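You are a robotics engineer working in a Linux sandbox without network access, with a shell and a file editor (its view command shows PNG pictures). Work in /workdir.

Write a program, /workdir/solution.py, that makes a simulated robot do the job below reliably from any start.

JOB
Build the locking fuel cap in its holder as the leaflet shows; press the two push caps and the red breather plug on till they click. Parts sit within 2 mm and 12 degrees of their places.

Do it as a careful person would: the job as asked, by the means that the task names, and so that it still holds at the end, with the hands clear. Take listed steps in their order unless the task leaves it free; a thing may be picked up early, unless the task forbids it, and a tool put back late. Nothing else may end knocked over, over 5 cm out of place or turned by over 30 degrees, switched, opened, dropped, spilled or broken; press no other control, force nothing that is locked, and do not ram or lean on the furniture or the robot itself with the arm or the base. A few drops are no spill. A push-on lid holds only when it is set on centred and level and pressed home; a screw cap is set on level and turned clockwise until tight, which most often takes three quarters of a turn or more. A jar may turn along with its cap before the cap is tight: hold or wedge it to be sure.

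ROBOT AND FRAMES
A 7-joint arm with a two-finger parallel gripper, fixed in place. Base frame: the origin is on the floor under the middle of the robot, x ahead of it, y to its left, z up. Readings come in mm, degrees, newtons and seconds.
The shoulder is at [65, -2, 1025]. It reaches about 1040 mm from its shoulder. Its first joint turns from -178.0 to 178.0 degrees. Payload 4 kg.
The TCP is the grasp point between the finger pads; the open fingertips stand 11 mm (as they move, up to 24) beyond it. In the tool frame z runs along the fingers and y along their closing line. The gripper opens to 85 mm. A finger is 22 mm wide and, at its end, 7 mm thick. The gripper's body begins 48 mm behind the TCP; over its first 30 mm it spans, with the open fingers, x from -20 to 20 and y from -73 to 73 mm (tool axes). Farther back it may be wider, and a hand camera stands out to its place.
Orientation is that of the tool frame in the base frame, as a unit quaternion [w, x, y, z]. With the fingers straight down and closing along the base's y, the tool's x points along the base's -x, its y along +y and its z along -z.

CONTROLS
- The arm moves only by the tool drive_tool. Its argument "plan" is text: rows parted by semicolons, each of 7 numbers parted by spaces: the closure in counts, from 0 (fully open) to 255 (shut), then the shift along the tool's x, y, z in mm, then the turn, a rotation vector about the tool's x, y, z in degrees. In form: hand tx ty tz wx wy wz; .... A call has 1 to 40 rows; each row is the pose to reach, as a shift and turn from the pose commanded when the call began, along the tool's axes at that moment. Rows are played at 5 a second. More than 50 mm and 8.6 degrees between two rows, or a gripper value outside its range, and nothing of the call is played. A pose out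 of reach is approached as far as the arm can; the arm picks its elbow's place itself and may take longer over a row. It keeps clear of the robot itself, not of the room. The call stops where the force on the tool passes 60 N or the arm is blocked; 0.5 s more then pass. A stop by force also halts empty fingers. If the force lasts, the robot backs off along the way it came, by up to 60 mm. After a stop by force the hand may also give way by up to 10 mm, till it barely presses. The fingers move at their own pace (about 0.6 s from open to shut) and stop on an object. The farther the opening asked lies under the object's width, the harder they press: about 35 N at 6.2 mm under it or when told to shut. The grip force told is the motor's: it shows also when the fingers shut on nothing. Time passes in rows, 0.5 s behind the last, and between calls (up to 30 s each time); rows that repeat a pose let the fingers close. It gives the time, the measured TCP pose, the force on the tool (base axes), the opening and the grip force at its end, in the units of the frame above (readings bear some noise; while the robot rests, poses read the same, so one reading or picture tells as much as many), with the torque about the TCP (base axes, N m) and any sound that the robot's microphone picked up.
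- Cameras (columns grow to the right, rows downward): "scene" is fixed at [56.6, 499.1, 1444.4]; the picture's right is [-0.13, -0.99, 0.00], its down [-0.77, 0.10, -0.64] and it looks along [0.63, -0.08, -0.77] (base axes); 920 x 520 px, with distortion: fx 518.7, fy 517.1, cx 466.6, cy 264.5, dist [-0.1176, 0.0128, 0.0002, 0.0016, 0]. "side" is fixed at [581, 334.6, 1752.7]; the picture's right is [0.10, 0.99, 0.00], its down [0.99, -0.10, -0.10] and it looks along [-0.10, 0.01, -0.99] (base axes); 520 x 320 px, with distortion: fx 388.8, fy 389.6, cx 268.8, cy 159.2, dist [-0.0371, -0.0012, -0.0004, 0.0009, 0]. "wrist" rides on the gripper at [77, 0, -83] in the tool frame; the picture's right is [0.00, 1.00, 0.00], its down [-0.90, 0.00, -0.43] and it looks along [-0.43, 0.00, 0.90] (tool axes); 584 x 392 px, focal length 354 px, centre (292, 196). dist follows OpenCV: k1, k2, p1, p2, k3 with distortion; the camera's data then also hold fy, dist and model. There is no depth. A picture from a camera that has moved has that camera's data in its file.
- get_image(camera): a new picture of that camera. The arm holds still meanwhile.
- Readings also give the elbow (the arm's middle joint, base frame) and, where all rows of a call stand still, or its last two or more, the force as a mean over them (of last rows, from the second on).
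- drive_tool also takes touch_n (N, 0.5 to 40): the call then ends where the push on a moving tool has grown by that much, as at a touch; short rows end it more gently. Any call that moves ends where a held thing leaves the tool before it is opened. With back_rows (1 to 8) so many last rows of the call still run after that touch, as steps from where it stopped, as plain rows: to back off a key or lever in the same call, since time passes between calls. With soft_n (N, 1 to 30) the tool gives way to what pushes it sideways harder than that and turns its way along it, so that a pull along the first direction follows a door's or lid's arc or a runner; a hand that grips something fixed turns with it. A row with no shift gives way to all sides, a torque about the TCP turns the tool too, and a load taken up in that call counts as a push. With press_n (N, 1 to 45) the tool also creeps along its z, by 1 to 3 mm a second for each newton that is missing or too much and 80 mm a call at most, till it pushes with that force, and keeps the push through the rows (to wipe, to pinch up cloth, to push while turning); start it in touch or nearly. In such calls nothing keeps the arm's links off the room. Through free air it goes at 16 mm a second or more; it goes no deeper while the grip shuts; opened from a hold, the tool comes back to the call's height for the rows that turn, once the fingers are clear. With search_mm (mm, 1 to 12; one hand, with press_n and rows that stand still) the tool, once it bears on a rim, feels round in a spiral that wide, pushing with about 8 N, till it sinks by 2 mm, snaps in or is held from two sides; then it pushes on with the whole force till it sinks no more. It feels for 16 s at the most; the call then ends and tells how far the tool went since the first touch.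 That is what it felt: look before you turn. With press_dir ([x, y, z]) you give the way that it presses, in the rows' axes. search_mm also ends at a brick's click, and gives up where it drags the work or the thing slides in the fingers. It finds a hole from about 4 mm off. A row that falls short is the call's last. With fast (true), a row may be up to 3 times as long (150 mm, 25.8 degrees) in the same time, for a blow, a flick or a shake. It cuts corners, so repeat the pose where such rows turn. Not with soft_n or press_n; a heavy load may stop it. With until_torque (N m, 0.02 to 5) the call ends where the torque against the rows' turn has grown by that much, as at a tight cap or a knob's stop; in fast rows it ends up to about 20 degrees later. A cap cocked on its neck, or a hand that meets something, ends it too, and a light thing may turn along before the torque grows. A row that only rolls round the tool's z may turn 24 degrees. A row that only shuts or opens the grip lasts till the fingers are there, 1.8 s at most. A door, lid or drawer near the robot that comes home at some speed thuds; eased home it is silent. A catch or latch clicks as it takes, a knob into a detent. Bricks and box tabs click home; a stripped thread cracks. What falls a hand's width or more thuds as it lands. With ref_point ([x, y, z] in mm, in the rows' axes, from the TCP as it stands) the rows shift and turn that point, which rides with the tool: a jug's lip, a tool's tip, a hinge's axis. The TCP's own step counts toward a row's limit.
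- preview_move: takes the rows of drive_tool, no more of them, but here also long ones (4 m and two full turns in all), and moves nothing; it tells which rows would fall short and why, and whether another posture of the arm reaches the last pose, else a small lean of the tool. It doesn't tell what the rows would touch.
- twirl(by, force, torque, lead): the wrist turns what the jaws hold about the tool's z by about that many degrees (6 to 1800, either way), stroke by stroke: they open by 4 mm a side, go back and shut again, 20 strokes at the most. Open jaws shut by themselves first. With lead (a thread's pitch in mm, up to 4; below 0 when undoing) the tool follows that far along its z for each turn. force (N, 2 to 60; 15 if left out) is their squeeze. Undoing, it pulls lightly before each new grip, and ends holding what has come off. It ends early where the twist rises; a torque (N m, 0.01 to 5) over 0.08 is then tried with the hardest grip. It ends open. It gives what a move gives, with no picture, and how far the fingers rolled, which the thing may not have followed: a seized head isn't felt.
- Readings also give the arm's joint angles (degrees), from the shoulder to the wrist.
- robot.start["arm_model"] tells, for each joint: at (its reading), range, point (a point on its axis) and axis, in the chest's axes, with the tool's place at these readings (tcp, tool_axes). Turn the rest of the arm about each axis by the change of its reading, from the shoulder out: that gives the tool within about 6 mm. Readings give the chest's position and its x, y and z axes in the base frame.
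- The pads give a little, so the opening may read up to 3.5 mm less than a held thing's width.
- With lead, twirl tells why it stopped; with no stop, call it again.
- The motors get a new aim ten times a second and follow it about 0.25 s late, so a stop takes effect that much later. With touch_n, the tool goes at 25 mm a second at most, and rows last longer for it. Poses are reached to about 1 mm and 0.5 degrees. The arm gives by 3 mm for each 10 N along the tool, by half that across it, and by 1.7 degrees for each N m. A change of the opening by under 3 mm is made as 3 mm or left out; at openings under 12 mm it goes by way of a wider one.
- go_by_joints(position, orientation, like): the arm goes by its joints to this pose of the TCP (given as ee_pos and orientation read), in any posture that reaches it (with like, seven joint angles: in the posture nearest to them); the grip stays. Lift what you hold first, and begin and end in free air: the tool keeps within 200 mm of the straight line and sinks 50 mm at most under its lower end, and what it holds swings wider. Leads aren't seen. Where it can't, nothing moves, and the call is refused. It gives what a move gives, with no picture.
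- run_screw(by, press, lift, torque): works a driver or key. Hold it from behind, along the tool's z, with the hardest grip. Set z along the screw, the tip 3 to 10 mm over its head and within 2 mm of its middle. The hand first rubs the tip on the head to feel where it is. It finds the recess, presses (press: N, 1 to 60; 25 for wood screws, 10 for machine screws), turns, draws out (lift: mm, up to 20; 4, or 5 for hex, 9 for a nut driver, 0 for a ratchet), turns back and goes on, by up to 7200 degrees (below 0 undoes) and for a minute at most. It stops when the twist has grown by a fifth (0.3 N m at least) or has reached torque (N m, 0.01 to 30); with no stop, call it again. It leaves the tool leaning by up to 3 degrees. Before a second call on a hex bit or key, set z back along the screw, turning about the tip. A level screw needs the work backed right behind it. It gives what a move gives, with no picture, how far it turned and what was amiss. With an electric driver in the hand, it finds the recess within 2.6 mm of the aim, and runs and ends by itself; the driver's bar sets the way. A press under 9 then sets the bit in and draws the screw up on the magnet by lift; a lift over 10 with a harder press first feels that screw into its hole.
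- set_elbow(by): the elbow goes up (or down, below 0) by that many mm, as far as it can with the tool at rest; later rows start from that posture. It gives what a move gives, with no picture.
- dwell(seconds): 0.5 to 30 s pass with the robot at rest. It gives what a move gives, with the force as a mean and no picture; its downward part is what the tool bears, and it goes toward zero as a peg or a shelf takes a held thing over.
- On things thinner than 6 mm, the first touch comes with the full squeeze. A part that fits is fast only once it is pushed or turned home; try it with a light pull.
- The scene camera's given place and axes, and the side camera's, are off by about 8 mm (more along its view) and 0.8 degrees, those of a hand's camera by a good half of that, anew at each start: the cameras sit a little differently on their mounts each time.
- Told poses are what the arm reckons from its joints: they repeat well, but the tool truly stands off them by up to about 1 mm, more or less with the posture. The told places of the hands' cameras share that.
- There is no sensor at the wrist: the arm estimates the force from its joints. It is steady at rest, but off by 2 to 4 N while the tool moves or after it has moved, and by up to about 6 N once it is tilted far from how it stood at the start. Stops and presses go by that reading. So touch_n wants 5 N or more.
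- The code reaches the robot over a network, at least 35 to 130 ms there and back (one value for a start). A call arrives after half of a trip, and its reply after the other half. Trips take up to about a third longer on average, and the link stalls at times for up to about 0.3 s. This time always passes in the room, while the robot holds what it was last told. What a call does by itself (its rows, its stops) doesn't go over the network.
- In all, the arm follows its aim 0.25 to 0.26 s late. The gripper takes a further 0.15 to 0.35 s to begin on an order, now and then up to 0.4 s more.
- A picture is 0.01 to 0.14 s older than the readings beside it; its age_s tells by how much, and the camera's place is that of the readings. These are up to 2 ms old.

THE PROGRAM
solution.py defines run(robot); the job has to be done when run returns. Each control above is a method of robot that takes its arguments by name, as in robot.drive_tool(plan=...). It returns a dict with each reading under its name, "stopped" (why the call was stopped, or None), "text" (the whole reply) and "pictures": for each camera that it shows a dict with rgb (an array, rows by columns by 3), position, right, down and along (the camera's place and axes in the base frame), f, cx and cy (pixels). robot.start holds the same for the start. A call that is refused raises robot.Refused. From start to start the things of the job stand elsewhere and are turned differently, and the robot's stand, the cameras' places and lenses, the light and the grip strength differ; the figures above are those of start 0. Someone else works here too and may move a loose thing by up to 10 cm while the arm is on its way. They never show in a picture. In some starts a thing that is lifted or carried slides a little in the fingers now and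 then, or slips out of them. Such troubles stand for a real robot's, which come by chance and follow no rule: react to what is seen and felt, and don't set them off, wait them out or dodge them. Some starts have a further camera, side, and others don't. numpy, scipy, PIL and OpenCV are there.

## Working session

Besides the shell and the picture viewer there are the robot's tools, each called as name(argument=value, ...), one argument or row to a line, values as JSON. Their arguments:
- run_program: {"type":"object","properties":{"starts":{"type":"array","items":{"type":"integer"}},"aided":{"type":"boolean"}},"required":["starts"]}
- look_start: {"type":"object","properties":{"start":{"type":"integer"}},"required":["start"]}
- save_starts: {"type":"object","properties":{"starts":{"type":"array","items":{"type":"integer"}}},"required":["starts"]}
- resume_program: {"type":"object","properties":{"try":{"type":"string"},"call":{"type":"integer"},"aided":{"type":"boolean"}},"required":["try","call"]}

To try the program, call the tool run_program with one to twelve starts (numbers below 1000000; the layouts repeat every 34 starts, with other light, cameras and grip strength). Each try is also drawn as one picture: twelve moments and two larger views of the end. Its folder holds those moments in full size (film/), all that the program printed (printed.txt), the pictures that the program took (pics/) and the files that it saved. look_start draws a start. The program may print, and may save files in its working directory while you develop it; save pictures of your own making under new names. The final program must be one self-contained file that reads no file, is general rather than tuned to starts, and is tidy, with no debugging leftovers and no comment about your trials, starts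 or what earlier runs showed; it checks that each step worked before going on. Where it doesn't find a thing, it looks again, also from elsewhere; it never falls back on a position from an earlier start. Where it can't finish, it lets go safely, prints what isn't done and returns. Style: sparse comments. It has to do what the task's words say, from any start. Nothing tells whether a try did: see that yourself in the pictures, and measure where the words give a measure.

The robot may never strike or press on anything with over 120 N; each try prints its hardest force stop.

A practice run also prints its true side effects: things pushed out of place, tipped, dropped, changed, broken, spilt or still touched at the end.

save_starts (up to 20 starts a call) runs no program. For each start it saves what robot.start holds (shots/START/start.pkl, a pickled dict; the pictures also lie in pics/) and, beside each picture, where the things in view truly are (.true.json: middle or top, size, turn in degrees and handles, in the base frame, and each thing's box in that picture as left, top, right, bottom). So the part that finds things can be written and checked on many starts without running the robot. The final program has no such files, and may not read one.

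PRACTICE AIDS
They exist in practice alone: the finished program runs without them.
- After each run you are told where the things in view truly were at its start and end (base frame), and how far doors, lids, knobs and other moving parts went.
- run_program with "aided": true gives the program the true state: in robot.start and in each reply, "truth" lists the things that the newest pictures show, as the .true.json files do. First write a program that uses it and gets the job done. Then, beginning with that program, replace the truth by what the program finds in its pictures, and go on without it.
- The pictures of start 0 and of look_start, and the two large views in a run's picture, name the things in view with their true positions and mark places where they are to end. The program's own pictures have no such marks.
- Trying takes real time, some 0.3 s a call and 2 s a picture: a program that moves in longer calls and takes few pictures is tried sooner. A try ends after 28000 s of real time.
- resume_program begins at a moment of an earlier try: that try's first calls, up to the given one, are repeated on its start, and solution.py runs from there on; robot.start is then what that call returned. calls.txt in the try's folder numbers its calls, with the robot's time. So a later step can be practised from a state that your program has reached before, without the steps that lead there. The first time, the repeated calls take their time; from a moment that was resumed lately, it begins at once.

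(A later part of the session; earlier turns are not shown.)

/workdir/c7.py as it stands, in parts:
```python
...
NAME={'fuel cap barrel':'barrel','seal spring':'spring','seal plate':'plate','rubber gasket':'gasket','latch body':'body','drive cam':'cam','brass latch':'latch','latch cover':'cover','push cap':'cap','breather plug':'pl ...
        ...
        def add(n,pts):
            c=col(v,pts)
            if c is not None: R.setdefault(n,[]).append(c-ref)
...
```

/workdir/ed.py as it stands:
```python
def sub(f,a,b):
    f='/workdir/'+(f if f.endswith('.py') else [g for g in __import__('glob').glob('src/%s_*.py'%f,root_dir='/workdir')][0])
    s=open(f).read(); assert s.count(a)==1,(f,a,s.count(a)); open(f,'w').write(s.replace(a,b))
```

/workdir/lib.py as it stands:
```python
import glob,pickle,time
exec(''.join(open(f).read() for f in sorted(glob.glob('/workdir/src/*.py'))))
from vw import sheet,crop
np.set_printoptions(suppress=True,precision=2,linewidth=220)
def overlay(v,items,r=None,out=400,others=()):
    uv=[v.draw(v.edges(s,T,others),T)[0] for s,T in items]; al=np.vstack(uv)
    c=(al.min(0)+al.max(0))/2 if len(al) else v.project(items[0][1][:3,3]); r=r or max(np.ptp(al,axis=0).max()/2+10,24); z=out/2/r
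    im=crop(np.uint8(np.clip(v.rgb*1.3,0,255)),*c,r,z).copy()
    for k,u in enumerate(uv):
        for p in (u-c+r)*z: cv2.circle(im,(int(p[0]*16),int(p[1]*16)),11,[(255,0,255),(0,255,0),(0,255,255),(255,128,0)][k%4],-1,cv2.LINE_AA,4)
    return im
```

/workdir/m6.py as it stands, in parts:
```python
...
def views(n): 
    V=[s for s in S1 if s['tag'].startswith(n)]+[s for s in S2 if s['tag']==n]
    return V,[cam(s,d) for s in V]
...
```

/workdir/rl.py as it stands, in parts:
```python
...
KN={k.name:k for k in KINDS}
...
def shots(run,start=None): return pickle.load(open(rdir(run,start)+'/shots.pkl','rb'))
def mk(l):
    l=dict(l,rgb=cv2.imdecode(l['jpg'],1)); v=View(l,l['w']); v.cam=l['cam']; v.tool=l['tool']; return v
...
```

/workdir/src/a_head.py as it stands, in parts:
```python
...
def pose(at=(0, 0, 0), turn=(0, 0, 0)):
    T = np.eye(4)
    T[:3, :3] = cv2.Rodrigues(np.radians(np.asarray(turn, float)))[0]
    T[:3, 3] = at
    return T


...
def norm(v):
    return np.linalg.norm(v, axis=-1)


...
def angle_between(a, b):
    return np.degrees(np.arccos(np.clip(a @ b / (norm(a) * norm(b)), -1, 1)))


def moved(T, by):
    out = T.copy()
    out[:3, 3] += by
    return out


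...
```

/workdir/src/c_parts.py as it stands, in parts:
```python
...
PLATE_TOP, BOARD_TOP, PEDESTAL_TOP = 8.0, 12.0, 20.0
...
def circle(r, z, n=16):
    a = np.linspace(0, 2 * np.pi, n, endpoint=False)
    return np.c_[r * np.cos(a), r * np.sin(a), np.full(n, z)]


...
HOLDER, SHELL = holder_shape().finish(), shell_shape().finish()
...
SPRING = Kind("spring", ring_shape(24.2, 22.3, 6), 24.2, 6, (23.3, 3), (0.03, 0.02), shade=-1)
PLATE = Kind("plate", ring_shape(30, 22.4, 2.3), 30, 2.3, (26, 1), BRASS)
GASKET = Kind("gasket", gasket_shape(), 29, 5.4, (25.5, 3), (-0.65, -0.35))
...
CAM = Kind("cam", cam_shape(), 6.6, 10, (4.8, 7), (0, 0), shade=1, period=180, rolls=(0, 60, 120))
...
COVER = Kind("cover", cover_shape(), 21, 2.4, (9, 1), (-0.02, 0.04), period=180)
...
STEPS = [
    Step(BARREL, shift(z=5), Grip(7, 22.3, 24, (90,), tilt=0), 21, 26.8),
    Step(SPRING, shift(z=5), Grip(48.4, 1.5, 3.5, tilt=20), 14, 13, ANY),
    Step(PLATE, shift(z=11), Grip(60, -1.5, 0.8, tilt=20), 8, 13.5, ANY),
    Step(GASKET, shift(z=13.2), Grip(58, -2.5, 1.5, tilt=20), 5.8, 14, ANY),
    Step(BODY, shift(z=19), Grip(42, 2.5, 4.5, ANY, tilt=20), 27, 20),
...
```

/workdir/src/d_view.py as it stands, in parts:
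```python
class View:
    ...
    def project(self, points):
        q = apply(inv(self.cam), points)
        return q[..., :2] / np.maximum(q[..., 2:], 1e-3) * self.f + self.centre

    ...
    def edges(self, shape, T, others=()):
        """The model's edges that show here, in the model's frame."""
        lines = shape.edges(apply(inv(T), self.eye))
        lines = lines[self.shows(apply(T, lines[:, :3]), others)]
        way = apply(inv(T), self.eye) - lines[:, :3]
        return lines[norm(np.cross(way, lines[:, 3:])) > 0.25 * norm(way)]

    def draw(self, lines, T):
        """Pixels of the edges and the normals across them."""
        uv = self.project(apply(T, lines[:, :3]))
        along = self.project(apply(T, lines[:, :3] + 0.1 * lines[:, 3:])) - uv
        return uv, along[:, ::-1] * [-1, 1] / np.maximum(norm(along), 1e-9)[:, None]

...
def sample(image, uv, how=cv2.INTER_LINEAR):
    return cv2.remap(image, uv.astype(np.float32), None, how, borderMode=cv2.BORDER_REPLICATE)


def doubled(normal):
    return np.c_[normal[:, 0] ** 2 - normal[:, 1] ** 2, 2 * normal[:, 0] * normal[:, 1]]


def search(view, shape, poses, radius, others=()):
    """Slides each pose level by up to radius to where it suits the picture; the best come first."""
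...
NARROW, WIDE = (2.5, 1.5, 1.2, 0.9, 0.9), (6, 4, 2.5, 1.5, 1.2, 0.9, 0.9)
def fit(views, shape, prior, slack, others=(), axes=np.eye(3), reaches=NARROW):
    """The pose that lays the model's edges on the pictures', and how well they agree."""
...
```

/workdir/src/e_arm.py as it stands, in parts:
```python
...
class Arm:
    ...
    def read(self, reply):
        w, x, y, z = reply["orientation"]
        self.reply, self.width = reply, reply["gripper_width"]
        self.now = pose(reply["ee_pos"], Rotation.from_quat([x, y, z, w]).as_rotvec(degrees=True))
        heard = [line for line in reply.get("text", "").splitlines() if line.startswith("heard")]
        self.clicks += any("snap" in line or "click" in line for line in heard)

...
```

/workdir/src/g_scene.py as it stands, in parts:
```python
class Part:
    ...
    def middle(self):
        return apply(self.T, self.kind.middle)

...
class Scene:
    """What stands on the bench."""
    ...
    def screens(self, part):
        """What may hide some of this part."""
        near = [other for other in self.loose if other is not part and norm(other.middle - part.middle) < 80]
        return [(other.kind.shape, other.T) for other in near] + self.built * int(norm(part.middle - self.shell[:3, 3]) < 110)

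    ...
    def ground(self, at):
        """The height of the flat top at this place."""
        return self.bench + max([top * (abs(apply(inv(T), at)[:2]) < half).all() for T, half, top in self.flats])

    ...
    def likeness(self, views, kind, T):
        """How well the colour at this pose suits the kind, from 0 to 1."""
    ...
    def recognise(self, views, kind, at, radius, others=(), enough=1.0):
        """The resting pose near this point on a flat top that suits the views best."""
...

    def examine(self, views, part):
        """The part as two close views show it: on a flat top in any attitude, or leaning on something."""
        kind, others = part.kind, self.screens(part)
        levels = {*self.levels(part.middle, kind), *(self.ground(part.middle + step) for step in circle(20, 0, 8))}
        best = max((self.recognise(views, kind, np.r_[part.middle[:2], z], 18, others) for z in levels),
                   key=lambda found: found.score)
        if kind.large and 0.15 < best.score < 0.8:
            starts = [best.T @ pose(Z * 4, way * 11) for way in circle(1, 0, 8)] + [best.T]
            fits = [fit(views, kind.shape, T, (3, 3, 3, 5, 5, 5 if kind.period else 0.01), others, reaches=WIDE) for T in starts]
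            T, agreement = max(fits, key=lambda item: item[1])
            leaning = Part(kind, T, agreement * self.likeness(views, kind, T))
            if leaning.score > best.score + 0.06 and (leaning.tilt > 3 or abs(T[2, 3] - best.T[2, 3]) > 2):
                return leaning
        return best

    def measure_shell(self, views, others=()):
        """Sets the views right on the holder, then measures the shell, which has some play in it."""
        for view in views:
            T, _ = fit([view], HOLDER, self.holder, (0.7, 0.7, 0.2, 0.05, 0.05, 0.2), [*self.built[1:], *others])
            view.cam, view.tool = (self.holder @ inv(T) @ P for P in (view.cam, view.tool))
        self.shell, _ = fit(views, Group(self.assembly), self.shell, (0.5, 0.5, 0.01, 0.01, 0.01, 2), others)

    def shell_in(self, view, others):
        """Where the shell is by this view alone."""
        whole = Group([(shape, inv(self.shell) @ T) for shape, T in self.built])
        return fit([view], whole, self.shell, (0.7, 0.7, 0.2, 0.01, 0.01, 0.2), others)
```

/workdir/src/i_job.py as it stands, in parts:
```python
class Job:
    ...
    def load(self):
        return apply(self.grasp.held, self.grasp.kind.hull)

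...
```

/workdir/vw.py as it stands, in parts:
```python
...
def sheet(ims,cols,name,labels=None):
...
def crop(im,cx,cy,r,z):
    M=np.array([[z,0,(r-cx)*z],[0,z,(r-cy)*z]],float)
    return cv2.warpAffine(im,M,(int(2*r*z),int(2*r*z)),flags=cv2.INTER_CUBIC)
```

run_program(
  starts=[1,3,6,7,8,17],
  aided=true,
)

```text
start 1: the program ran to its end; ended at 1136 s after 765 calls; force stops 0; side effects: none; picture: runs/024_start1/film.png
truly, at the start (base frame, mm): fuel cap barrel middle [614.0, 470.0, 755.0], turned 45.0 degrees; seal spring middle [309.0, 576.0, 763.0], turned -65.0 degrees; seal plate middle [349.0, 489.0, 761.0], turned -65.0 degrees; rubber gasket middle [222.0, 536.0, 762.0], turned -65.0 degrees; latch body middle [426.0, 322.0, 749.0], turned -76.0 degrees; drive cam middle [492.0, 504.0, 745.0], turned 15.0 degrees; brass latch middle [632.0, 198.0, 757.0], turned -64.0 degrees; brass latch middle [650.0, 143.0, 757.0], turned -78.0 degrees; latch cover middle [675.0, 240.0, 761.0], turned -62.0 degrees; push cap middle [364.0, 304.0, 745.0], turned -98.0 degrees; push cap middle [670.0, 379.0, 745.0], turned 169.0 degrees; breather plug middle [630.0, 101.0, 758.0], turned 92.0 degrees; fuel cap shell middle [522.0, 395.0, 771.0], turned -45.0 degrees; ring board middle [286.0, 513.0, 751.0], turned -65.0 degrees; latch board middle [642.0, 172.0, 751.0], turned -72.0 degrees
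truly, at the end (base frame, mm): fuel cap barrel middle [457.0, 239.0, 755.0], turned 121.0 degrees; seal spring middle [521.0, 394.0, 756.0], turned -95.0 degrees; seal plate middle [513.0, 401.0, 767.0], turned -85.0 degrees; rubber gasket middle [222.0, 536.0, 762.0], turned -65.0 degrees; latch body middle [426.0, 322.0, 749.0], turned -76.0 degrees; drive cam middle [492.0, 504.0, 745.0], turned 15.0 degrees; brass latch middle [632.0, 198.0, 757.0], turned -64.0 degrees; brass latch middle [650.0, 143.0, 757.0], turned -78.0 degrees; latch cover middle [675.0, 240.0, 761.0], turned -62.0 degrees; push cap middle [364.0, 304.0, 745.0], turned -98.0 degrees; push cap middle [670.0, 379.0, 745.0], turned 169.0 degrees; breather plug middle [630.0, 101.0, 758.0], turned 92.0 degrees; ring board middle [285.0, 513.0, 751.0], turned -65.0 degrees
Trying again, as the grip on the plate is wrong.
Trying again, as the arm was stopped over the shell.
Trying again, as the plate wasn't found.
Trying again, as the plate wasn't found.
Trying again, as the plate wasn't found.
Trying again, as the plate wasn't found.
Trying again, as the plate wasn't found.
Trying again, as the plate wasn't found.
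Trying again, as the plate wasn't found.
Trying again, as the plate wasn't found.
Trying again, as the plate wasn't found.
Trying again, as the plate wasn't found.
Stopped, as the plate couldn't be fitted. Not fitted: plate, gasket, body, cam, latch, latch, cover, cap, cap, plug.

start 3: the program ran to its end; ended at 1039 s after 705 calls; force stops 0; side effects: none; picture: runs/024_start3/film.png
truly, at the start (base frame, mm): fuel cap barrel middle [771.0, 48.0, 755.0], turned 45.0 degrees; seal spring middle [341.0, 551.0, 763.0], turned -49.0 degrees; seal plate middle [404.0, 478.0, 761.0], turned -49.0 degrees; rubber gasket middle [268.0, 489.0, 762.0], turned -49.0 degrees; latch body middle [552.0, 518.0, 749.0], turned 25.0 degrees; drive cam middle [680.0, 403.0, 745.0], turned 106.0 degrees; brass latch middle [657.0, 234.0, 757.0], turned -33.0 degrees; brass latch middle [700.0, 196.0, 757.0], turned -47.0 degrees; latch cover middle [671.0, 292.0, 761.0], turned -31.0 degrees; push cap middle [731.0, 81.0, 745.0], turned 90.0 degrees; push cap middle [498.0, 202.0, 745.0], turned -165.0 degrees; breather plug middle [842.0, 189.0, 746.0], turned -151.0 degrees; latch board middle [679.0, 217.0, 751.0], turned -41.0 degrees; fuel cap shell middle [557.0, 359.0, 771.0], turned -45.0 degrees
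truly, at the end (base frame, mm): fuel cap barrel middle [557.0, 360.0, 768.0], turned 135.0 degrees; seal spring middle [557.0, 359.0, 756.0], turned -79.0 degrees; seal plate middle [560.0, 362.0, 764.0], turned 23.0 degrees; rubber gasket middle [276.0, 488.0, 762.0], turned -51.0 degrees; latch body middle [552.0, 518.0, 749.0], turned 25.0 degrees; drive cam middle [680.0, 403.0, 745.0], turned 106.0 degrees; brass latch middle [657.0, 234.0, 757.0], turned -33.0 degrees; brass latch middle [700.0, 196.0, 757.0], turned -47.0 degrees; latch cover middle [671.0, 292.0, 761.0], turned -31.0 degrees; push cap middle [731.0, 81.0, 745.0], turned 90.0 degrees; push cap middle [498.0, 202.0, 745.0], turned -165.0 degrees; breather plug middle [842.0, 189.0, 746.0], turned -151.0 degrees; ring board middle [344.0, 481.0, 751.0], turned -51.0 degrees
Trying again, as the grip on the plate is wrong.
Trying again, as the grip on the plate is wrong.
Trying again, as the plate isn't in its place.
Trying again, as the plate wasn't found.
Trying again, as the plate wasn't found.
Trying again, as the plate wasn't found.
Trying again, as the plate wasn't found.
Trying again, as the plate wasn't found.
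Trying again, as the plate wasn't found.
Trying again, as the plate wasn't found.
Trying again, as the plate wasn't found.
Trying again, as the plate wasn't found.
Stopped, as the plate couldn't be fitted. Not fitted: plate, gasket, body, cam, latch, latch, cover, cap, cap, plug.

start 6: the program ran to its end; ended at 1120 s after 765 calls; force stops 0; side effects: none; picture: runs/024_start6/film.png
truly, at the start (base frame, mm): fuel cap barrel middle [673.0, 219.0, 747.0], turned -156.0 degrees; seal spring middle [440.0, 471.0, 763.0], turned -43.0 degrees; seal plate middle [510.0, 405.0, 761.0], turned -43.0 degrees; rubber gasket middle [375.0, 401.0, 762.0], turned -43.0 degrees; latch body middle [310.0, 456.0, 749.0], turned -95.0 degrees; drive cam middle [651.0, 344.0, 745.0], turned -102.0 degrees; brass latch middle [639.0, 76.0, 757.0], turned -35.0 degrees; brass latch middle [681.0, 36.0, 757.0], turned -49.0 degrees; latch cover middle [656.0, 134.0, 761.0], turned -33.0 degrees; push cap middle [496.0, 175.0, 745.0], turned -90.0 degrees; push cap middle [551.0, -18.0, 745.0], turned -40.0 degrees; breather plug middle [811.0, -67.0, 746.0], turned 166.0 degrees; ring board middle [443.0, 403.0, 751.0], turned -43.0 degrees
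truly, at the end (base frame, mm): fuel cap barrel middle [433.0, 206.0, 755.0], turned -61.0 degrees; seal spring middle [592.0, 253.0, 756.0], turned -73.0 degrees; seal plate middle [586.0, 261.0, 767.0], turned -53.0 degrees; rubber gasket middle [374.0, 401.0, 762.0], turned -43.0 degrees; latch body middle [310.0, 456.0, 749.0], turned -95.0 degrees; drive cam middle [651.0, 344.0, 745.0], turned -102.0 degrees; brass latch middle [639.0, 76.0, 757.0], turned -35.0 degrees; brass latch middle [681.0, 36.0, 757.0], turned -49.0 degrees; latch cover middle [656.0, 134.0, 761.0], turned -33.0 degrees; push cap middle [496.0, 175.0, 745.0], turned -90.0 degrees; push cap middle [551.0, -18.0, 745.0], turned -40.0 degrees; breather plug middle [811.0, -67.0, 746.0], turned 166.0 degrees; ring board middle [442.0, 404.0, 751.0], turned -43.0 degrees
Trying again, as the grip on the plate is wrong.
Trying again, as the arm was stopped over the shell.
Trying again, as the plate wasn't found.
Trying again, as the plate wasn't found.
Trying again, as the plate wasn't found.
Trying again, as the plate wasn't found.
Trying again, as the plate wasn't found.
Trying again, as the plate wasn't found.
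Trying again, as the plate wasn't found.
Trying again, as the plate wasn't found.
Trying again, as the plate wasn't found.
Trying again, as the plate wasn't found.
Stopped, as the plate couldn't be fitted. Not fitted: plate, gasket, body, cam, latch, latch, cover, cap, cap, plug.

start 7: the program ran to its end; ended at 794 s after 512 calls; force stops 0; side effects: none; picture: runs/024_start7/film.png
truly, at the start (base frame, mm): fuel cap barrel middle [675.0, 406.0, 755.0], turned 164.0 degrees; seal spring middle [382.0, 492.0, 763.0], turned -51.0 degrees; seal plate middle [443.0, 418.0, 761.0], turned -51.0 degrees; rubber gasket middle [307.0, 431.0, 762.0], turned -51.0 degrees; latch body middle [534.0, 555.0, 749.0], turned 179.0 degrees; drive cam middle [804.0, -25.0, 745.0], turned 88.0 degrees; brass latch middle [624.0, 126.0, 757.0], turned -28.0 degrees; brass latch middle [671.0, 92.0, 757.0], turned -42.0 degrees; latch cover middle [634.0, 186.0, 761.0], turned -26.0 degrees; push cap middle [549.0, 109.0, 757.0], turned 72.0 degrees; push cap middle [601.0, 428.0, 745.0], turned -80.0 degrees; breather plug middle [678.0, 264.0, 747.0], turned 20.0 degrees; latch board middle [648.0, 111.0, 751.0], turned -36.0 degrees; fuel cap shell middle [593.0, 324.0, 771.0], turned -45.0 degrees; ring board middle [375.0, 424.0, 751.0], turned -51.0 degrees
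truly, at the end (base frame, mm): fuel cap barrel middle [593.0, 324.0, 768.0], turned -45.0 degrees; seal spring middle [592.0, 325.0, 756.0], turned -67.0 degrees; seal plate middle [593.0, 324.0, 760.0], turned 15.0 degrees; rubber gasket middle [308.0, 430.0, 762.0], turned -50.0 degrees; latch body middle [534.0, 555.0, 749.0], turned 179.0 degrees; drive cam middle [804.0, -25.0, 745.0], turned 88.0 degrees; brass latch middle [624.0, 126.0, 757.0], turned -28.0 degrees; brass latch middle [671.0, 92.0, 757.0], turned -42.0 degrees; latch cover middle [634.0, 186.0, 761.0], turned -26.0 degrees; push cap middle [549.0, 109.0, 757.0], turned 72.0 degrees; push cap middle [601.0, 428.0, 745.0], turned -80.0 degrees; breather plug middle [678.0, 264.0, 747.0], turned 20.0 degrees; ring board middle [376.0, 424.0, 751.0], turned -50.0 degrees; fuel cap shell middle [593.0, 324.0, 771.0], turned -45.0 degrees
Trying again, as the grip on the plate is wrong.
Trying again, as the grip on the plate is wrong.
Trying again, as the gasket has moved in the fingers.
Trying again, as the gasket has moved in the fingers.
Trying again, as the gasket has moved in the fingers.
Trying again, as the gasket didn't come up.
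Trying again, as the gasket has moved in the fingers.
Trying again, as the gasket didn't come up.
Trying again, as the gasket has moved in the fingers.
Trying again, as the gasket didn't come up.
Trying again, as the gasket has moved in the fingers.
Trying again, as the gasket didn't come up.
Trying again, as the gasket didn't come up.
Trying again, as the gasket didn't come up.
Stopped, as the gasket couldn't be fitted. Not fitted: gasket, body, cam, latch, latch, cover, cap, cap, plug.

start 8: the program ran to its end; ended at 636 s after 412 calls; force stops 0; side effects: none; picture: runs/024_start8/film.png
truly, at the start (base frame, mm): fuel cap barrel middle [654.0, 276.0, 755.0], turned -84.0 degrees; seal spring middle [370.0, 424.0, 763.0], turned -44.0 degrees; seal plate middle [438.0, 357.0, 761.0], turned -44.0 degrees; rubber gasket middle [303.0, 355.0, 762.0], turned -44.0 degrees; latch body middle [648.0, 363.0, 749.0], turned -27.0 degrees; drive cam middle [807.0, 248.0, 745.0], turned -160.0 degrees; brass latch middle [686.0, 114.0, 757.0], turned -43.0 degrees; brass latch middle [722.0, 68.0, 757.0], turned -57.0 degrees; latch cover middle [711.0, 168.0, 761.0], turned -41.0 degrees; push cap middle [632.0, 212.0, 745.0], turned -23.0 degrees; push cap middle [533.0, 0.0, 745.0], turned 127.0 degrees; breather plug middle [524.0, 96.0, 746.0], turned -159.0 degrees; ring board middle [371.0, 356.0, 751.0], turned -44.0 degrees; fuel cap shell middle [557.0, 288.0, 771.0], turned -45.0 degrees
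truly, at the end (base frame, mm): fuel cap barrel middle [557.0, 289.0, 768.0], turned -45.0 degrees; seal spring middle [557.0, 289.0, 756.0], turned -59.0 degrees; seal plate middle [558.0, 290.0, 760.0], turned -27.0 degrees; rubber gasket middle [558.0, 289.0, 764.0], turned -62.0 degrees; latch body middle [557.0, 289.0, 776.0], turned -45.0 degrees; drive cam middle [557.0, 289.0, 779.0], turned 136.0 degrees; brass latch middle [629.0, 228.0, 745.0], turned 33.0 degrees; brass latch middle [569.0, 277.0, 779.0], turned -45.0 degrees; latch cover middle [711.0, 168.0, 761.0], turned -41.0 degrees; push cap middle [632.0, 212.0, 745.0], turned -23.0 degrees; push cap middle [533.0, 0.0, 745.0], turned 127.0 degrees; breather plug middle [524.0, 96.0, 746.0], turned -159.0 degrees; fuel cap shell middle [557.0, 289.0, 771.0], turned -45.0 degrees; latch board middle [705.0, 93.0, 751.0], turned -51.0 degrees; leaflet middle [804.0, 472.0, 873.0], turned -54.0 degrees; ring board middle [379.0, 353.0, 751.0], turned -47.0 degrees
Trying again, as the grip on the plate is wrong.
Trying again, as the grip on the plate is wrong.
Trying again, as the gasket has moved in the fingers.
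Trying again, as the arm was stopped on its way.
Trying again, as the hand can't get at the latch.
Trying again, as the hand can't get at the latch.
Trying again, as the hand can't get at the latch.
Trying again, as the hand can't get at the latch.
Trying again, as the hand can't get at the latch.
Trying again, as the hand can't get at the latch.
Trying again, as the hand can't get at the latch.
Trying again, as the hand can't get at the latch.
Trying again, as the hand can't get at the latch.
Trying again, as the hand can't get at the latch.
Trying again, as the hand can't get at the latch.
Trying again, as the hand can't get at the latch.
Stopped, as the latch couldn't be fitted. Not fitted: latch, cover, cap, cap, plug.

start 17: the program ran to its end; ended at 1174 s after 749 calls; force stops 0; side effects: none; picture: runs/024_start17/film.png
truly, at the start (base frame, mm): fuel cap barrel middle [666.0, 173.0, 767.0], turned -22.0 degrees; seal spring middle [376.0, 605.0, 763.0], turned -49.0 degrees; seal plate middle [439.0, 532.0, 761.0], turned -49.0 degrees; rubber gasket middle [303.0, 543.0, 762.0], turned -49.0 degrees; latch body middle [233.0, 617.0, 749.0], turned -12.0 degrees; drive cam middle [793.0, 138.0, 745.0], turned -65.0 degrees; brass latch middle [674.0, 298.0, 757.0], turned -39.0 degrees; brass latch middle [713.0, 256.0, 757.0], turned -53.0 degrees; latch cover middle [695.0, 355.0, 761.0], turned -37.0 degrees; push cap middle [606.0, 487.0, 745.0], turned -113.0 degrees; push cap middle [548.0, 265.0, 745.0], turned -126.0 degrees; breather plug middle [507.0, 278.0, 746.0], turned 59.0 degrees; fuel cap shell middle [522.0, 395.0, 771.0], turned -45.0 degrees; latch board middle [694.0, 279.0, 751.0], turned -47.0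 degrees
truly, at the end (base frame, mm): fuel cap barrel middle [522.0, 394.0, 768.0], turned -45.0 degrees; seal spring middle [522.0, 395.0, 756.0], turned -64.0 degrees; seal plate middle [523.0, 395.0, 764.0], turned -159.0 degrees; rubber gasket middle [303.0, 543.0, 762.0], turned -49.0 degrees; latch body middle [233.0, 617.0, 749.0], turned -12.0 degrees; drive cam middle [793.0, 138.0, 745.0], turned -65.0 degrees; brass latch middle [674.0, 298.0, 757.0], turned -39.0 degrees; brass latch middle [713.0, 256.0, 757.0], turned -53.0 degrees; latch cover middle [695.0, 355.0, 761.0], turned -37.0 degrees; push cap middle [606.0, 487.0, 745.0], turned -113.0 degrees; push cap middle [548.0, 265.0, 745.0], turned -126.0 degrees; breather plug middle [507.0, 278.0, 746.0], turned 59.0 degrees
Trying again, as the grip on the plate is wrong.
Trying again, as the plate isn't in its place.
Trying again, as the plate wasn't found.
Trying again, as the plate wasn't found.
Trying again, as the plate wasn't found.
Trying again, as the plate wasn't found.
Trying again, as the plate wasn't found.
Trying again, as the plate wasn't found.
Trying again, as the plate wasn't found.
Trying again, as the plate wasn't found.
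Trying again, as the plate wasn't found.
Trying again, as the plate wasn't found.
Stopped, as the plate couldn't be fitted. Not fitted: plate, gasket, body, cam, latch, latch, cover, cap, cap, plug.
```

```bash
cd /workdir; python sm.py 24
```

```text
024_start1 ['765', '1136'] z740.26 n12|barrel ex(0.49 d0 t0/0) RELOC; ex(0.47 d0 t0/0)|plate [left @116] <grip on is wrong pic 39 @116> [left @117]; [left @134] <arm was stopped over the shell pic 45 @134>; ex(0.00 d162 t0/9) SRCH0 SRCH1 ex(0.13 d167 t0/9) SRCH2 ex(0.15 d207 t0/9) SRCH3 SRCH4 SRCH5 <wasn't found pic 78 @215>; SRCH0 SRCH1 SRCH2 SRCH3 SRCH4 SRCH5 <wasn't found pic 105 @276>; SRCH0 SRCH1 SRCH2 SRCH3 SRCH4 SRCH5 <wasn't found pic 132 @337>; SRCH0 SRCH1 SRCH2 SRCH3 SRCH4 SRCH5 <wasn't found pic 159 @398>; SRCH0 SRCH1 SRCH2 SRCH3 SRCH4 SRCH5 <wasn't found pic 186 @459>; SRCH0 SRCH1 SRCH2 SRCH3 SRCH4 SRCH5 <wasn't found pic 213 @520>; SRCH0 SRCH1 SRCH2 SRCH3 SRCH4 SRCH5 <wasn't found pic 240 @581>; SRCH0 SRCH1 SRCH2 SRCH3 SRCH4 SRCH5 <wasn't found pic 267 @642>; SRCH0 SRCH1 SRCH2 SRCH3 SRCH4 SRCH5 <wasn't found pic 294 @703>; SRCH0 SRCH1 SRCH2 SRCH3 SRCH4 SRCH5 <wasn't found pic 321 @764> => Stopped, as the plate couldn't be fitted. Not fitted: plate, gasket, body, cam, latch, lat
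024_start3 ['705', '1039'] z740.44 n12|barrel sp|plate <grip on is wrong pic 37 @103>; ex(0.48 d4 t0/15) <grip on is wrong pic 41 @116>; ex(0.46 d4 t7/20) <isn't in its place pic 50 @145>; SRCH0 ex(0.17 d207 t0/20) SRCH1 ex(0.15 d147 t0/20) SRCH2 SRCH3 SRCH4 SRCH5 <wasn't found pic 81 @216>; SRCH0 SRCH1 SRCH2 SRCH3 SRCH4 SRCH5 <wasn't found pic 108 @277>; SRCH0 SRCH1 SRCH2 SRCH3 SRCH4 SRCH5 <wasn't found pic 135 @338>; SRCH0 SRCH1 SRCH2 SRCH3 SRCH4 SRCH5 <wasn't found pic 162 @399>; SRCH0 SRCH1 SRCH2 SRCH3 SRCH4 SRCH5 <wasn't found pic 189 @460>; SRCH0 SRCH1 SRCH2 SRCH3 SRCH4 SRCH5 <wasn't found pic 216 @521>; SRCH0 SRCH1 SRCH2 SRCH3 SRCH4 SRCH5 <wasn't found pic 243 @582>; SRCH0 SRCH1 SRCH2 SRCH3 SRCH4 SRCH5 <wasn't found pic 270 @643>; SRCH0 SRCH1 SRCH2 SRCH3 SRCH4 SRCH5 <wasn't found pic 297 @704> => Stopped, as the plate couldn't be fitted. Not fitted: plate, gasket, body, cam, latch, lat
024_start6 ['765', '1120'] z740.3 n12|barrel ex(0.39 d1 t90/90) RELOC; ex(0.50 d1 t0/0)|plate <grip on is wrong pic 39 @116>; [left @134] <arm was stopped over the shell pic 45 @134>; ex(0.00 d154 t0/9) SRCH0 ex(0.18 d144 t0/9) SRCH1 ex(0.18 d209 t0/9) SRCH2 SRCH3 SRCH4 SRCH5 <wasn't found pic 78 @215>; SRCH0 SRCH1 SRCH2 SRCH3 SRCH4 SRCH5 <wasn't found pic 105 @276>; SRCH0 SRCH1 SRCH2 SRCH3 SRCH4 SRCH5 <wasn't found pic 132 @337>; SRCH0 SRCH1 SRCH2 SRCH3 SRCH4 SRCH5 <wasn't found pic 159 @398>; SRCH0 SRCH1 SRCH2 SRCH3 SRCH4 SRCH5 <wasn't found pic 186 @459>; SRCH0 SRCH1 SRCH2 SRCH3 SRCH4 SRCH5 <wasn't found pic 213 @520>; SRCH0 SRCH1 SRCH2 SRCH3 SRCH4 SRCH5 <wasn't found pic 240 @581>; SRCH0 SRCH1 SRCH2 SRCH3 SRCH4 SRCH5 <wasn't found pic 267 @642>; SRCH0 SRCH1 SRCH2 SRCH3 SRCH4 SRCH5 <wasn't found pic 294 @703>; SRCH0 SRCH1 SRCH2 SRCH3 SRCH4 SRCH5 <wasn't found pic 321 @764> => Stopped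, as the plate couldn't be fitted. Not fitted: plate, gasket, body, cam, latch, lat
024_start7 ['512', '794'] z739.96 n12|barrel ex(0.52 d0 t0/0) RELOC;|plate <grip on is wrong pic 38 @114>; ex(0.41 d6 t14/14) <grip on is wrong pic 42 @127>; ex(0.33 d6 t10/12) SRCH0 ex(0.92 d0 t11/12)|gasket <has moved in the fingers pic 61 @182>; ex(0.00 d113 t0/0) SRCH0 <has moved in the fingers pic 70 @212>; ex(0.00 d113 t0/0) SRCH0 <has moved in the fingers pic 79 @242>; ex(0.00 d112 t0/0) SRCH0 <didn't come up pic 87 @271>; ex(0.00 d114 t0/0) SRCH0 <has moved in the fingers pic 96 @301>; ex(0.00 d112 t0/0) SRCH0 <didn't come up pic 104 @330>; ex(0.00 d112 t0/0) SRCH0 <has moved in the fingers pic 113 @360>; ex(0.00 d113 t0/0) SRCH0 <didn't come up pic 121 @389>; ex(0.00 d112 t0/0) SRCH0 <has moved in the fingers pic 130 @419>; ex(0.00 d112 t0/0) SRCH0 <didn't come up pic 138 @448>; ex(0.00 d114 t0/0) SRCH0 <didn't come up pic 146 @477>; ex(0.00 d114 t0/0) SRCH0 <didn't come up pic 154 @506> => Stopped, as the gasket couldn't be fitted. Not fitted: gasket, body, cam, latch, latch, co
024_start8 ['412', '636'] z740.37 n12|plate [left @96] <grip on is wrong pic 34 @96>; ex(0.46 d7 t0/14) <grip on is wrong pic 38 @109>; ex(0.94 d1 t14/14)|gasket <has moved in the fingers pic 53 @154>; ex(0.00 d142 t0/0) SRCH0|cam RELOC; ex(0.41 d0 t0/0)|latch [left @305] <arm was stopped on its way pic 96 @305>; sp; SRCH0 RELOC <hand can't get at pic 109 @345>; RELOC <hand can't get at pic 111 @351>; RELOC <hand can't get at pic 113 @357>; RELOC <hand can't get at pic 115 @363>; RELOC <hand can't get at pic 117 @369>; RELOC <hand can't get at pic 119 @375>; RELOC <hand can't get at pic 121 @381>; RELOC <hand can't get at pic 123 @387>; RELOC <hand can't get at pic 125 @393>; RELOC <hand can't get at pic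 127 @399>; RELOC <hand can't get at pic 129 @405>; RELOC <hand can't get at pic 131 @411> => Stopped, as the latch couldn't be fitted. Not fitted: latch, cover, cap, cap, plug.
024_start17 ['749', '1174'] z740.05 n12|barrel sp|plate <grip on is wrong pic 35 @99>; ex(0.86 d1 t18/14) <isn't in its place pic 44 @128>; SRCH0 ex(0.24 d135 t0/10) SRCH1 ex(0.20 d212 t0/10) SRCH2 SRCH3 SRCH4 SRCH5 <wasn't found pic 75 @199>; SRCH0 SRCH1 SRCH2 SRCH3 SRCH4 SRCH5 <wasn't found pic 102 @260>; SRCH0 SRCH1 SRCH2 SRCH3 SRCH4 SRCH5 <wasn't found pic 129 @321>; SRCH0 SRCH1 SRCH2 SRCH3 SRCH4 SRCH5 <wasn't found pic 156 @382>; SRCH0 SRCH1 SRCH2 SRCH3 SRCH4 SRCH5 <wasn't found pic 183 @443>; SRCH0 SRCH1 SRCH2 SRCH3 SRCH4 SRCH5 <wasn't found pic 210 @504>; SRCH0 SRCH1 SRCH2 SRCH3 SRCH4 SRCH5 <wasn't found pic 237 @565>; SRCH0 SRCH1 SRCH2 SRCH3 SRCH4 SRCH5 <wasn't found pic 264 @626>; SRCH0 SRCH1 SRCH2 SRCH3 SRCH4 SRCH5 <wasn't found pic 291 @687>; SRCH0 SRCH1 SRCH2 SRCH3 SRCH4 SRCH5 <wasn't found pic 318 @748> => Stopped, as the plate couldn't be fitted. Not fitted: plate, gasket, body, cam, latch, lat
```

```bash
cd /workdir; for s in 1 8; do awk '/== plate/{c++} c>=1&&c<=2' runs/024_start$s/log.txt | cut -c1-170 | head -17; echo; done; python rl.py 24 8 33,34,35,38 110
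```

```text
 104   163  fit_part ======== plate
 109   172    examine -> plate 0.95 at [349.04 489.32 760.26] yaw 0 tilt 0 TRUE d[-0.  -0.3 -0.4] yaw -65.0 tilt 0 foot 760.0 pic 37
 109   172   take tilt 0 yaw -120 open 74 give 0.3 cost 9 swing 0 posture [163.32  50.21   0.56]
 112   178    take fit pic 38 q 0.96 d [-0.01 -0.2  -0.  ] r [ 0. -0. -0.]
 114   180    . {'touch_n': 8} z 779.2 F [-0.4, 0.9, 0.6] w 74.4  
 115   180    take fit pic 39 q 0.95 d [ 0.17 -0.1  -0.  ] r [ 0. -0. -0.]
 116   183    . {} z 786.4 F [0.3, 0.0, 0.0] w 0.0 stopped in row 2: the held thing left the tool; the commanded pose is now the measured one ['stopped in row 2: the held
 116   183    TROUBLE the grip on the plate is wrong pic 39
 116   183  recover 
 117   184   . {} z 787.4 F [0.4, 1.3, -1.5] w 0.0 stopped in row 1: the held thing left the tool; the commanded pose is now the measured one ['stopped in row 1: the held
 117   184  fit_part ======== plate
 122   191    examine -> plate 0.96 at [347.91 489.33 760.26] yaw -0 tilt 0 TRUE d[ 0.1 -0.3 -0.4] yaw -61.0 tilt 0 foot 760.0 pic 41
 122   191   take tilt 0 yaw -120 open 74 give 0.3 cost 9 swing 0 posture [163.88  50.13   0.46]
 125   197    take fit pic 42 q 0.96 d [ 0.13  0.   -0.  ] r [ 0. -0.  0.]
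 127   200    . {'touch_n': 8} z 779.1 F [-0.3, 1.3, 0.5] w 74.4  
 128   200    take fit pic 43 q 0.95 d [ 0.09 -0.09 -0.  ] r [ 0. -0. -0.]
 130   204   take -> w 59.5 f 39.3

  84   132  fit_part ======== plate
  89   142    examine -> plate 0.97 at [438.17 357.58 760.37] yaw -0 tilt 0 TRUE d[-0.2 -0.6 -0.5] yaw -44.0 tilt 0 foot 760.0 pic 32
  89   142   take tilt 0 yaw -135 open 74 give 0.3 cost 9 swing 0 posture [210.76  43.71   1.58]
  92   148    take fit pic 33 q 0.96 d [-0.32  0.07 -0.  ] r [ 0. -0.  0.]
  94   150    . {'touch_n': 8} z 778.9 F [0.2, -0.7, 0.8] w 74.4  
  95   150    take fit pic 34 q 0.97 d [ 0.24 -0.33 -0.  ] r [ 0. -0.  0.]
  96   152    . {} z 787.4 F [0.3, -1.4, 1.2] w 10.3 stopped in row 2: the held thing left the tool; the commanded pose is now the measured one ['stopped in row 2: the he
  96   152    TROUBLE the grip on the plate is wrong pic 34
  96   152  recover 
  97   153  fit_part ======== plate
 102   160    examine -> plate 0.46 at [448.74 349.09 760.37] yaw -0 tilt 0 TRUE d[ 7.3 -7.1 -0.5] yaw -39.0 tilt 14 foot 752.0 pic 36
 102   160   take tilt 0 yaw -135 open 74 give 0.3 cost 9 swing 0 posture [208.76  43.97   3.05]
 105   167    take fit pic 37 q 0.38 d [-0.05 -0.09  0.  ] r [-0.  0.  0.]
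 107   170    . {'touch_n': 8} z 779.6 F [1.4, -2.5, -0.3] w 74.4  
 108   170    take fit pic 38 q 0.34 d [-0.29 -0.1  -0.  ] r [-0. -0.  0.]
 109   171    TROUBLE the grip on the plate is wrong pic 38
 109   171  recover 
```

View /workdir/pics/a.png

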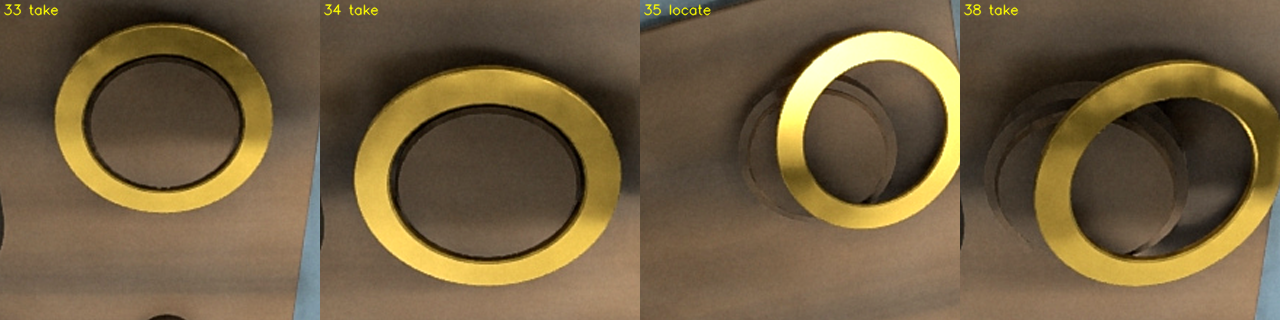

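```bash
cd /workdir; awk '$1>=296 && $1<=308 || $1>=330 && $1<=346' runs/024_start8/log.txt | cut -c1-200; python rl.py 24 8 96,104,108,109 100
```

```text
 298   446    take fit pic 94 q 0.90 d [-0.51  0.1   0.  ] r [-0.    0.   -0.08]
 300   449    . {'touch_n': 8} z 781.2 F [0.5, -0.9, 1.5] w 28.3  
 301   449    take fit pic 95 q 0.85 d [-0.   -0.22  0.  ] r [-0.    0.    0.02]
 303   452   take -> w 13.9 f 37.3
 304   452    measure_load fit pic 96 q 0.80 d [-0.02 -0.11 -0.  ] r [ 0.   -0.    0.24]
 305   454     . {} z 829.0 F [0.6, -0.6, -1.9] w 0.0 stopped in row 8: the held thing left the tool; the commanded pose is now the measured one ['stopped in row 8: the held thing left the tool; the c
 305   454     TROUBLE the arm was stopped on its way pic 96
 305   454  recover 
 306   456  fit_part ======== latch
 335   499     measure_shell fit pic 105 q 0.75 d [-0.38 -0.07  0.01] r [-0.   -0.    0.54]
 335   499    cands 0.74@0.2 0.64@1.4 0.20@7.2 pic 105 TRUE d[-0.9 -0.4 -0.4] yaw -45.0 tilt 0 foot 774.0
 335   499   check_seated -> d [-0.88  0.13  0.16] r [-0.08  0.08 -0.46] TRUE d[-0.9 -0.4 -0.4] yaw -45.0 tilt 0 foot 774.0
 335   499  fit_part ======== latch
 335   499    search_for ('latch', 0)
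 340   505    search_for -> ['latch 0.54 at [627.05 227.98 740.37] yaw 33 tilt 0 TRUE d[ 0.1 -1.2 -0.4] yaw 33.0 tilt 0 foot 740.0']
 345   516    examine -> latch 0.87 at [627.14 227.6  740.38] yaw 33 tilt 0 TRUE d[-0.  -0.8 -0.4] yaw 33.0 tilt 0 foot 740.0 pic 109
 345   516   relocate 
 345   516    TROUBLE the hand can't get at the latch pic 109
 345   516  recover 
 346   518  fit_part ======== latch
```

View /workdir/pics/a.png

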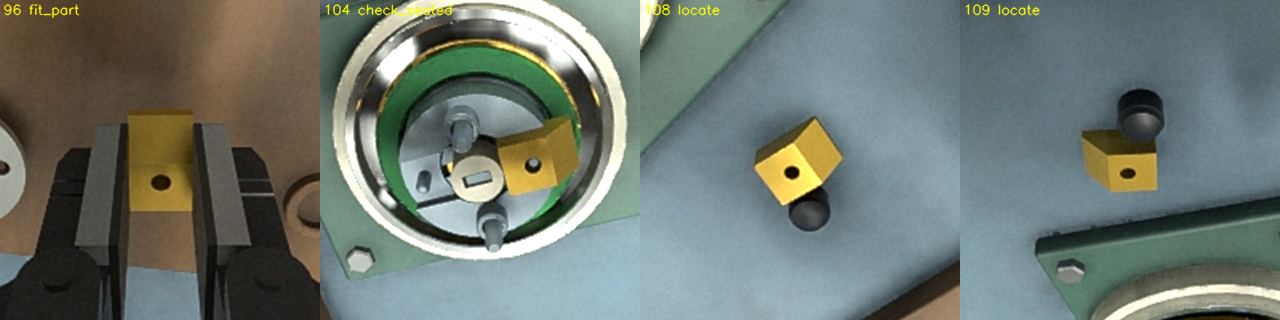

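```bash
cd /workdir; cat > ex.py <<'E'
# offline examine test on logged 'locate' pairs: ex.py runs [kinds] [all]
from rl import *
from c7 import NAME
from multiprocessing import Pool
cv2.setNumThreads(1)
def scene_of(l):
    S=Scene.__new__(Scene); S.holder=l['holder']; S.bench=S.holder[2,3]; S.white=l['white']; S.loose=[]; S.shell=l['shell']
    S.assembly=[(sh,T) for sh,T in zip([SHELL]+[s.kind.shape for s in STEPS],l['assembly'])]; S.flats=[(S.holder,(61,45),PLATE_TOP)]
    return S
def cases(run):
    for d in sorted(glob.glob('runs/%03d_start*'%run)):
        L=pickle.load(open(d+'/shots.pkl','rb')); B={t['name']:t for l in L for t in l['truth'] or [] if 'board' in t['name']}; i=0; seen=set()
        while i<len(L)-1:
            if L[i]['tag'].endswith('locate') and L[i+1]['tag'].endswith('locate'):
                v=mk(L[i]); w=mk(L[i+1]); A=np.c_[v.cam[:3,2],-w.cam[:3,2]]; at=v.eye+v.cam[:3,2]*np.linalg.lstsq(A,w.eye-v.eye,rcond=None)[0][0]
                key=(L[i]['kind'],tuple(at.round(-1)))
                if key not in seen: seen.add(key); yield d,i,L[i:i+2],B,at
                i+=1
            i+=1
def one(c):
    d,i,ls,B,at=c; V=[mk(l) for l in ls]; S=scene_of(ls[0]); k=KN[ls[0]['kind']]
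    for t in B.values(): S.flats.append((pose((*t['centre'][:2],S.bench),Z*t['yaw']),(95,95),BOARD_TOP))
    tr=[t for l in ls for t in l['truth'] if NAME.get(t['name'])==k.name and norm(t['centre']-at)<40]
    t=min(tr,key=lambda t:norm(t['centre']-at)) if tr else None
    t0=time.time(); p=S.examine(V,Part(k,pose(at-k.middle))); t0=time.time()-t0
    lk=S.likeness(V,k,p.T)
    dd=norm(t['centre']-p.middle) if t else 99; dt=abs(p.tilt-t['tilt']) if t else 0
    if k in(CAM,SPRING,PLATE,GASKET,COVER) and t: dt=min(dt,abs(180-p.tilt-t['tilt']))
    bad=(p.score<.55 or dd>1.6 or dt>4 or t['tilt']>3) if t else p.score>.25
    return bad,k.name,p.score,t is not None,'%s %d %s %.2f lk %.2f d %.1f tilt %.0f/%s %.0fs'%(d[5:],i,k.name,p.score,lk,dd,p.tilt,t and t['tilt'],t0)
if __name__=='__main__':
    C=[c for r in sys.argv[1].split(',') for c in cases(int(r)) if len(sys.argv)<3 or c[2][0]['kind'] in sys.argv[2]]
    with Pool(2) as P: R=P.map(one,C,1)
    for r in R:
        if r[0]: print(r[4])
    for k in KN:
        s=[r[2] for r in R if r[1]==k and r[3]]; f=[r[2] for r in R if r[1]==k and not r[3]]
        if s: print(k,len(s),'%.2f/%.2f'%(min(s),np.median(s)),'false %.2f'%max(f) if f else '',end='; ')
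E
python - <<'E'
from ed import sub
s=open('src/g_scene.py').read(); a=s.index('    def examine('); b=s.index('    def measure_shell(')
s=s[:a]+'''    def examine(self, views, part):
        """The part as two close views show it: on a flat top in any attitude, or leaning on something."""
        kind, others = part.kind, self.screens(part)
        levels = {*self.levels(part.middle, kind), *(self.ground(part.middle + step) for step in circle(20, 0, 8))}
        best = max((self.recognise(views, kind, np.r_[part.middle[:2], z], 18, others) for z in levels),
                   key=lambda found: found.score)
        if best.score > 0.85 or best.score < 0.12:
            return best
        leaning = self.free_fit(views, best, range(-8, 13, 4), others)
        apart = angle_between(leaning.T[:3, 2], best.T[:3, 2]) > 4 or abs(leaning.middle[2] - best.middle[2]) > 2
        return leaning if apart and leaning.score > best.score + 0.07 else best

    def free_fit(self, views, part, rises, others, radius=12):
        """The part's pose where it may be tipped any way and stand higher by one of the rises."""
        kind, found = part.kind, []
        tips = [Z * 0] + [way * angle for angle in (11, 22) for way in circle(1, 0, 8)]
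        poses = [pose(part.middle + Z * rise, tip) @ moved(part.T, -part.middle) for rise in rises for tip in tips]
        for score, T in search(views[0], kind.shape, poses, radius, others)[:30]:
            found += [(score + second, T) for second, _ in search(views[1], kind.shape, [T], 2, others)]
        slack = (2, 2, 2, 5, 5, 5 if kind.period else 0.01)
        fits = [fit(views, kind.shape, T, slack, others, T[:3, :3], WIDE) for _, T in sorted(found, key=lambda item: -item[0])[:4]]
        return max((Part(kind, T, agreement * self.likeness(views, kind, T)) for T, agreement in fits),
                   key=lambda fitted: fitted.score, default=Part(kind, part.T))

'''+s[b:]
open('src/g_scene.py','w').write(s)
E
OMP_NUM_THREADS=1 python ex.py 23,24
```

```text
024_start1 12 barrel 0.48 lk 1.00 d 0.4 tilt 0/0 1s
024_start1 16 barrel 0.47 lk 1.00 d 0.5 tilt 0/0 1s
024_start3 23 spring 0.67 lk 1.00 d 1.7 tilt 0/0 1s
024_start3 38 plate 0.96 lk 1.00 d 0.9 tilt 15/15 1s
024_start3 42 plate 0.96 lk 1.00 d 1.1 tilt 19/20 1s
024_start6 13 barrel 0.44 lk 1.00 d 1.3 tilt 90/90 1s
024_start6 17 barrel 0.49 lk 0.99 d 0.9 tilt 0/0 1s
024_start7 12 barrel 0.51 lk 1.00 d 0.2 tilt 0/0 1s
024_start7 43 plate 0.92 lk 1.00 d 0.4 tilt 11/12 1s
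024_start7 47 plate 0.92 lk 1.00 d 0.5 tilt 11/12 1s
024_start8 39 plate 0.94 lk 1.00 d 1.0 tilt 14/14 1s
024_start8 79 cam 0.54 lk 0.69 d 1.2 tilt 0/0 1s
024_start8 83 cam 0.41 lk 0.49 d 0.5 tilt 0/0 1s
barrel 10 0.44/0.55 ; spring 7 0.63/0.69 ; plate 12 0.92/0.96 false 0.18; gasket 4 0.87/0.88 false 0.00; body 2 0.67/0.68 ; cam 3 0.41/0.54 ; latch 7 0.80/0.85 ; cover 1 0.91/0.91 ; cap 2 0.88/0.88 ; plug 1 0.91/0.91 ; 
```

```bash
cd /workdir; cat > ov.py <<'E'
from ex import *
# ov.py run start:idx ...
ims=[];lab=[]
for q in sys.argv[2:]:
    s,i=map(int,q.split(':'))
    for d,j,ls,B,at in cases(int(sys.argv[1])):
        if d.endswith('start%d'%s) and j==i:
            V=[mk(l) for l in ls]; S=scene_of(ls[0]); k=KN[ls[0]['kind']]
            for t in B.values(): S.flats.append((pose((*t['centre'][:2],S.bench),Z*t['yaw']),(95,95),BOARD_TOP))
            p=S.examine(V,Part(k,pose(at-k.middle)))
            for v in V:
                r=max(k.radius,k.height/2)*2.3*1.3+6; c=v.project(p.middle); ims.append(crop(np.uint8(np.clip(v.rgb*1.2,0,255)),*c,r,160/r)); im=ims[-1].copy()
                ln=v.edges(k.shape,p.T); uv,n=v.draw(ln,p.T); ag=(sample(v.grain,uv[:,None])[:,0]*doubled(n)).sum(1)
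                for u,a in zip((uv-c+r)*160/r,ag): cv2.circle(im,(int(u[0]*16),int(u[1]*16)),20,(0,255,0) if a>.4 else (255,0,255),-1,cv2.LINE_AA,4)
                ims.append(im); lab+=[q,'%.2f'%ag.mean()]
sheet(ims,4,'a',lab)
E
python ov.py 24 1:12 6:13 8:83
```

```text
(no output)
```

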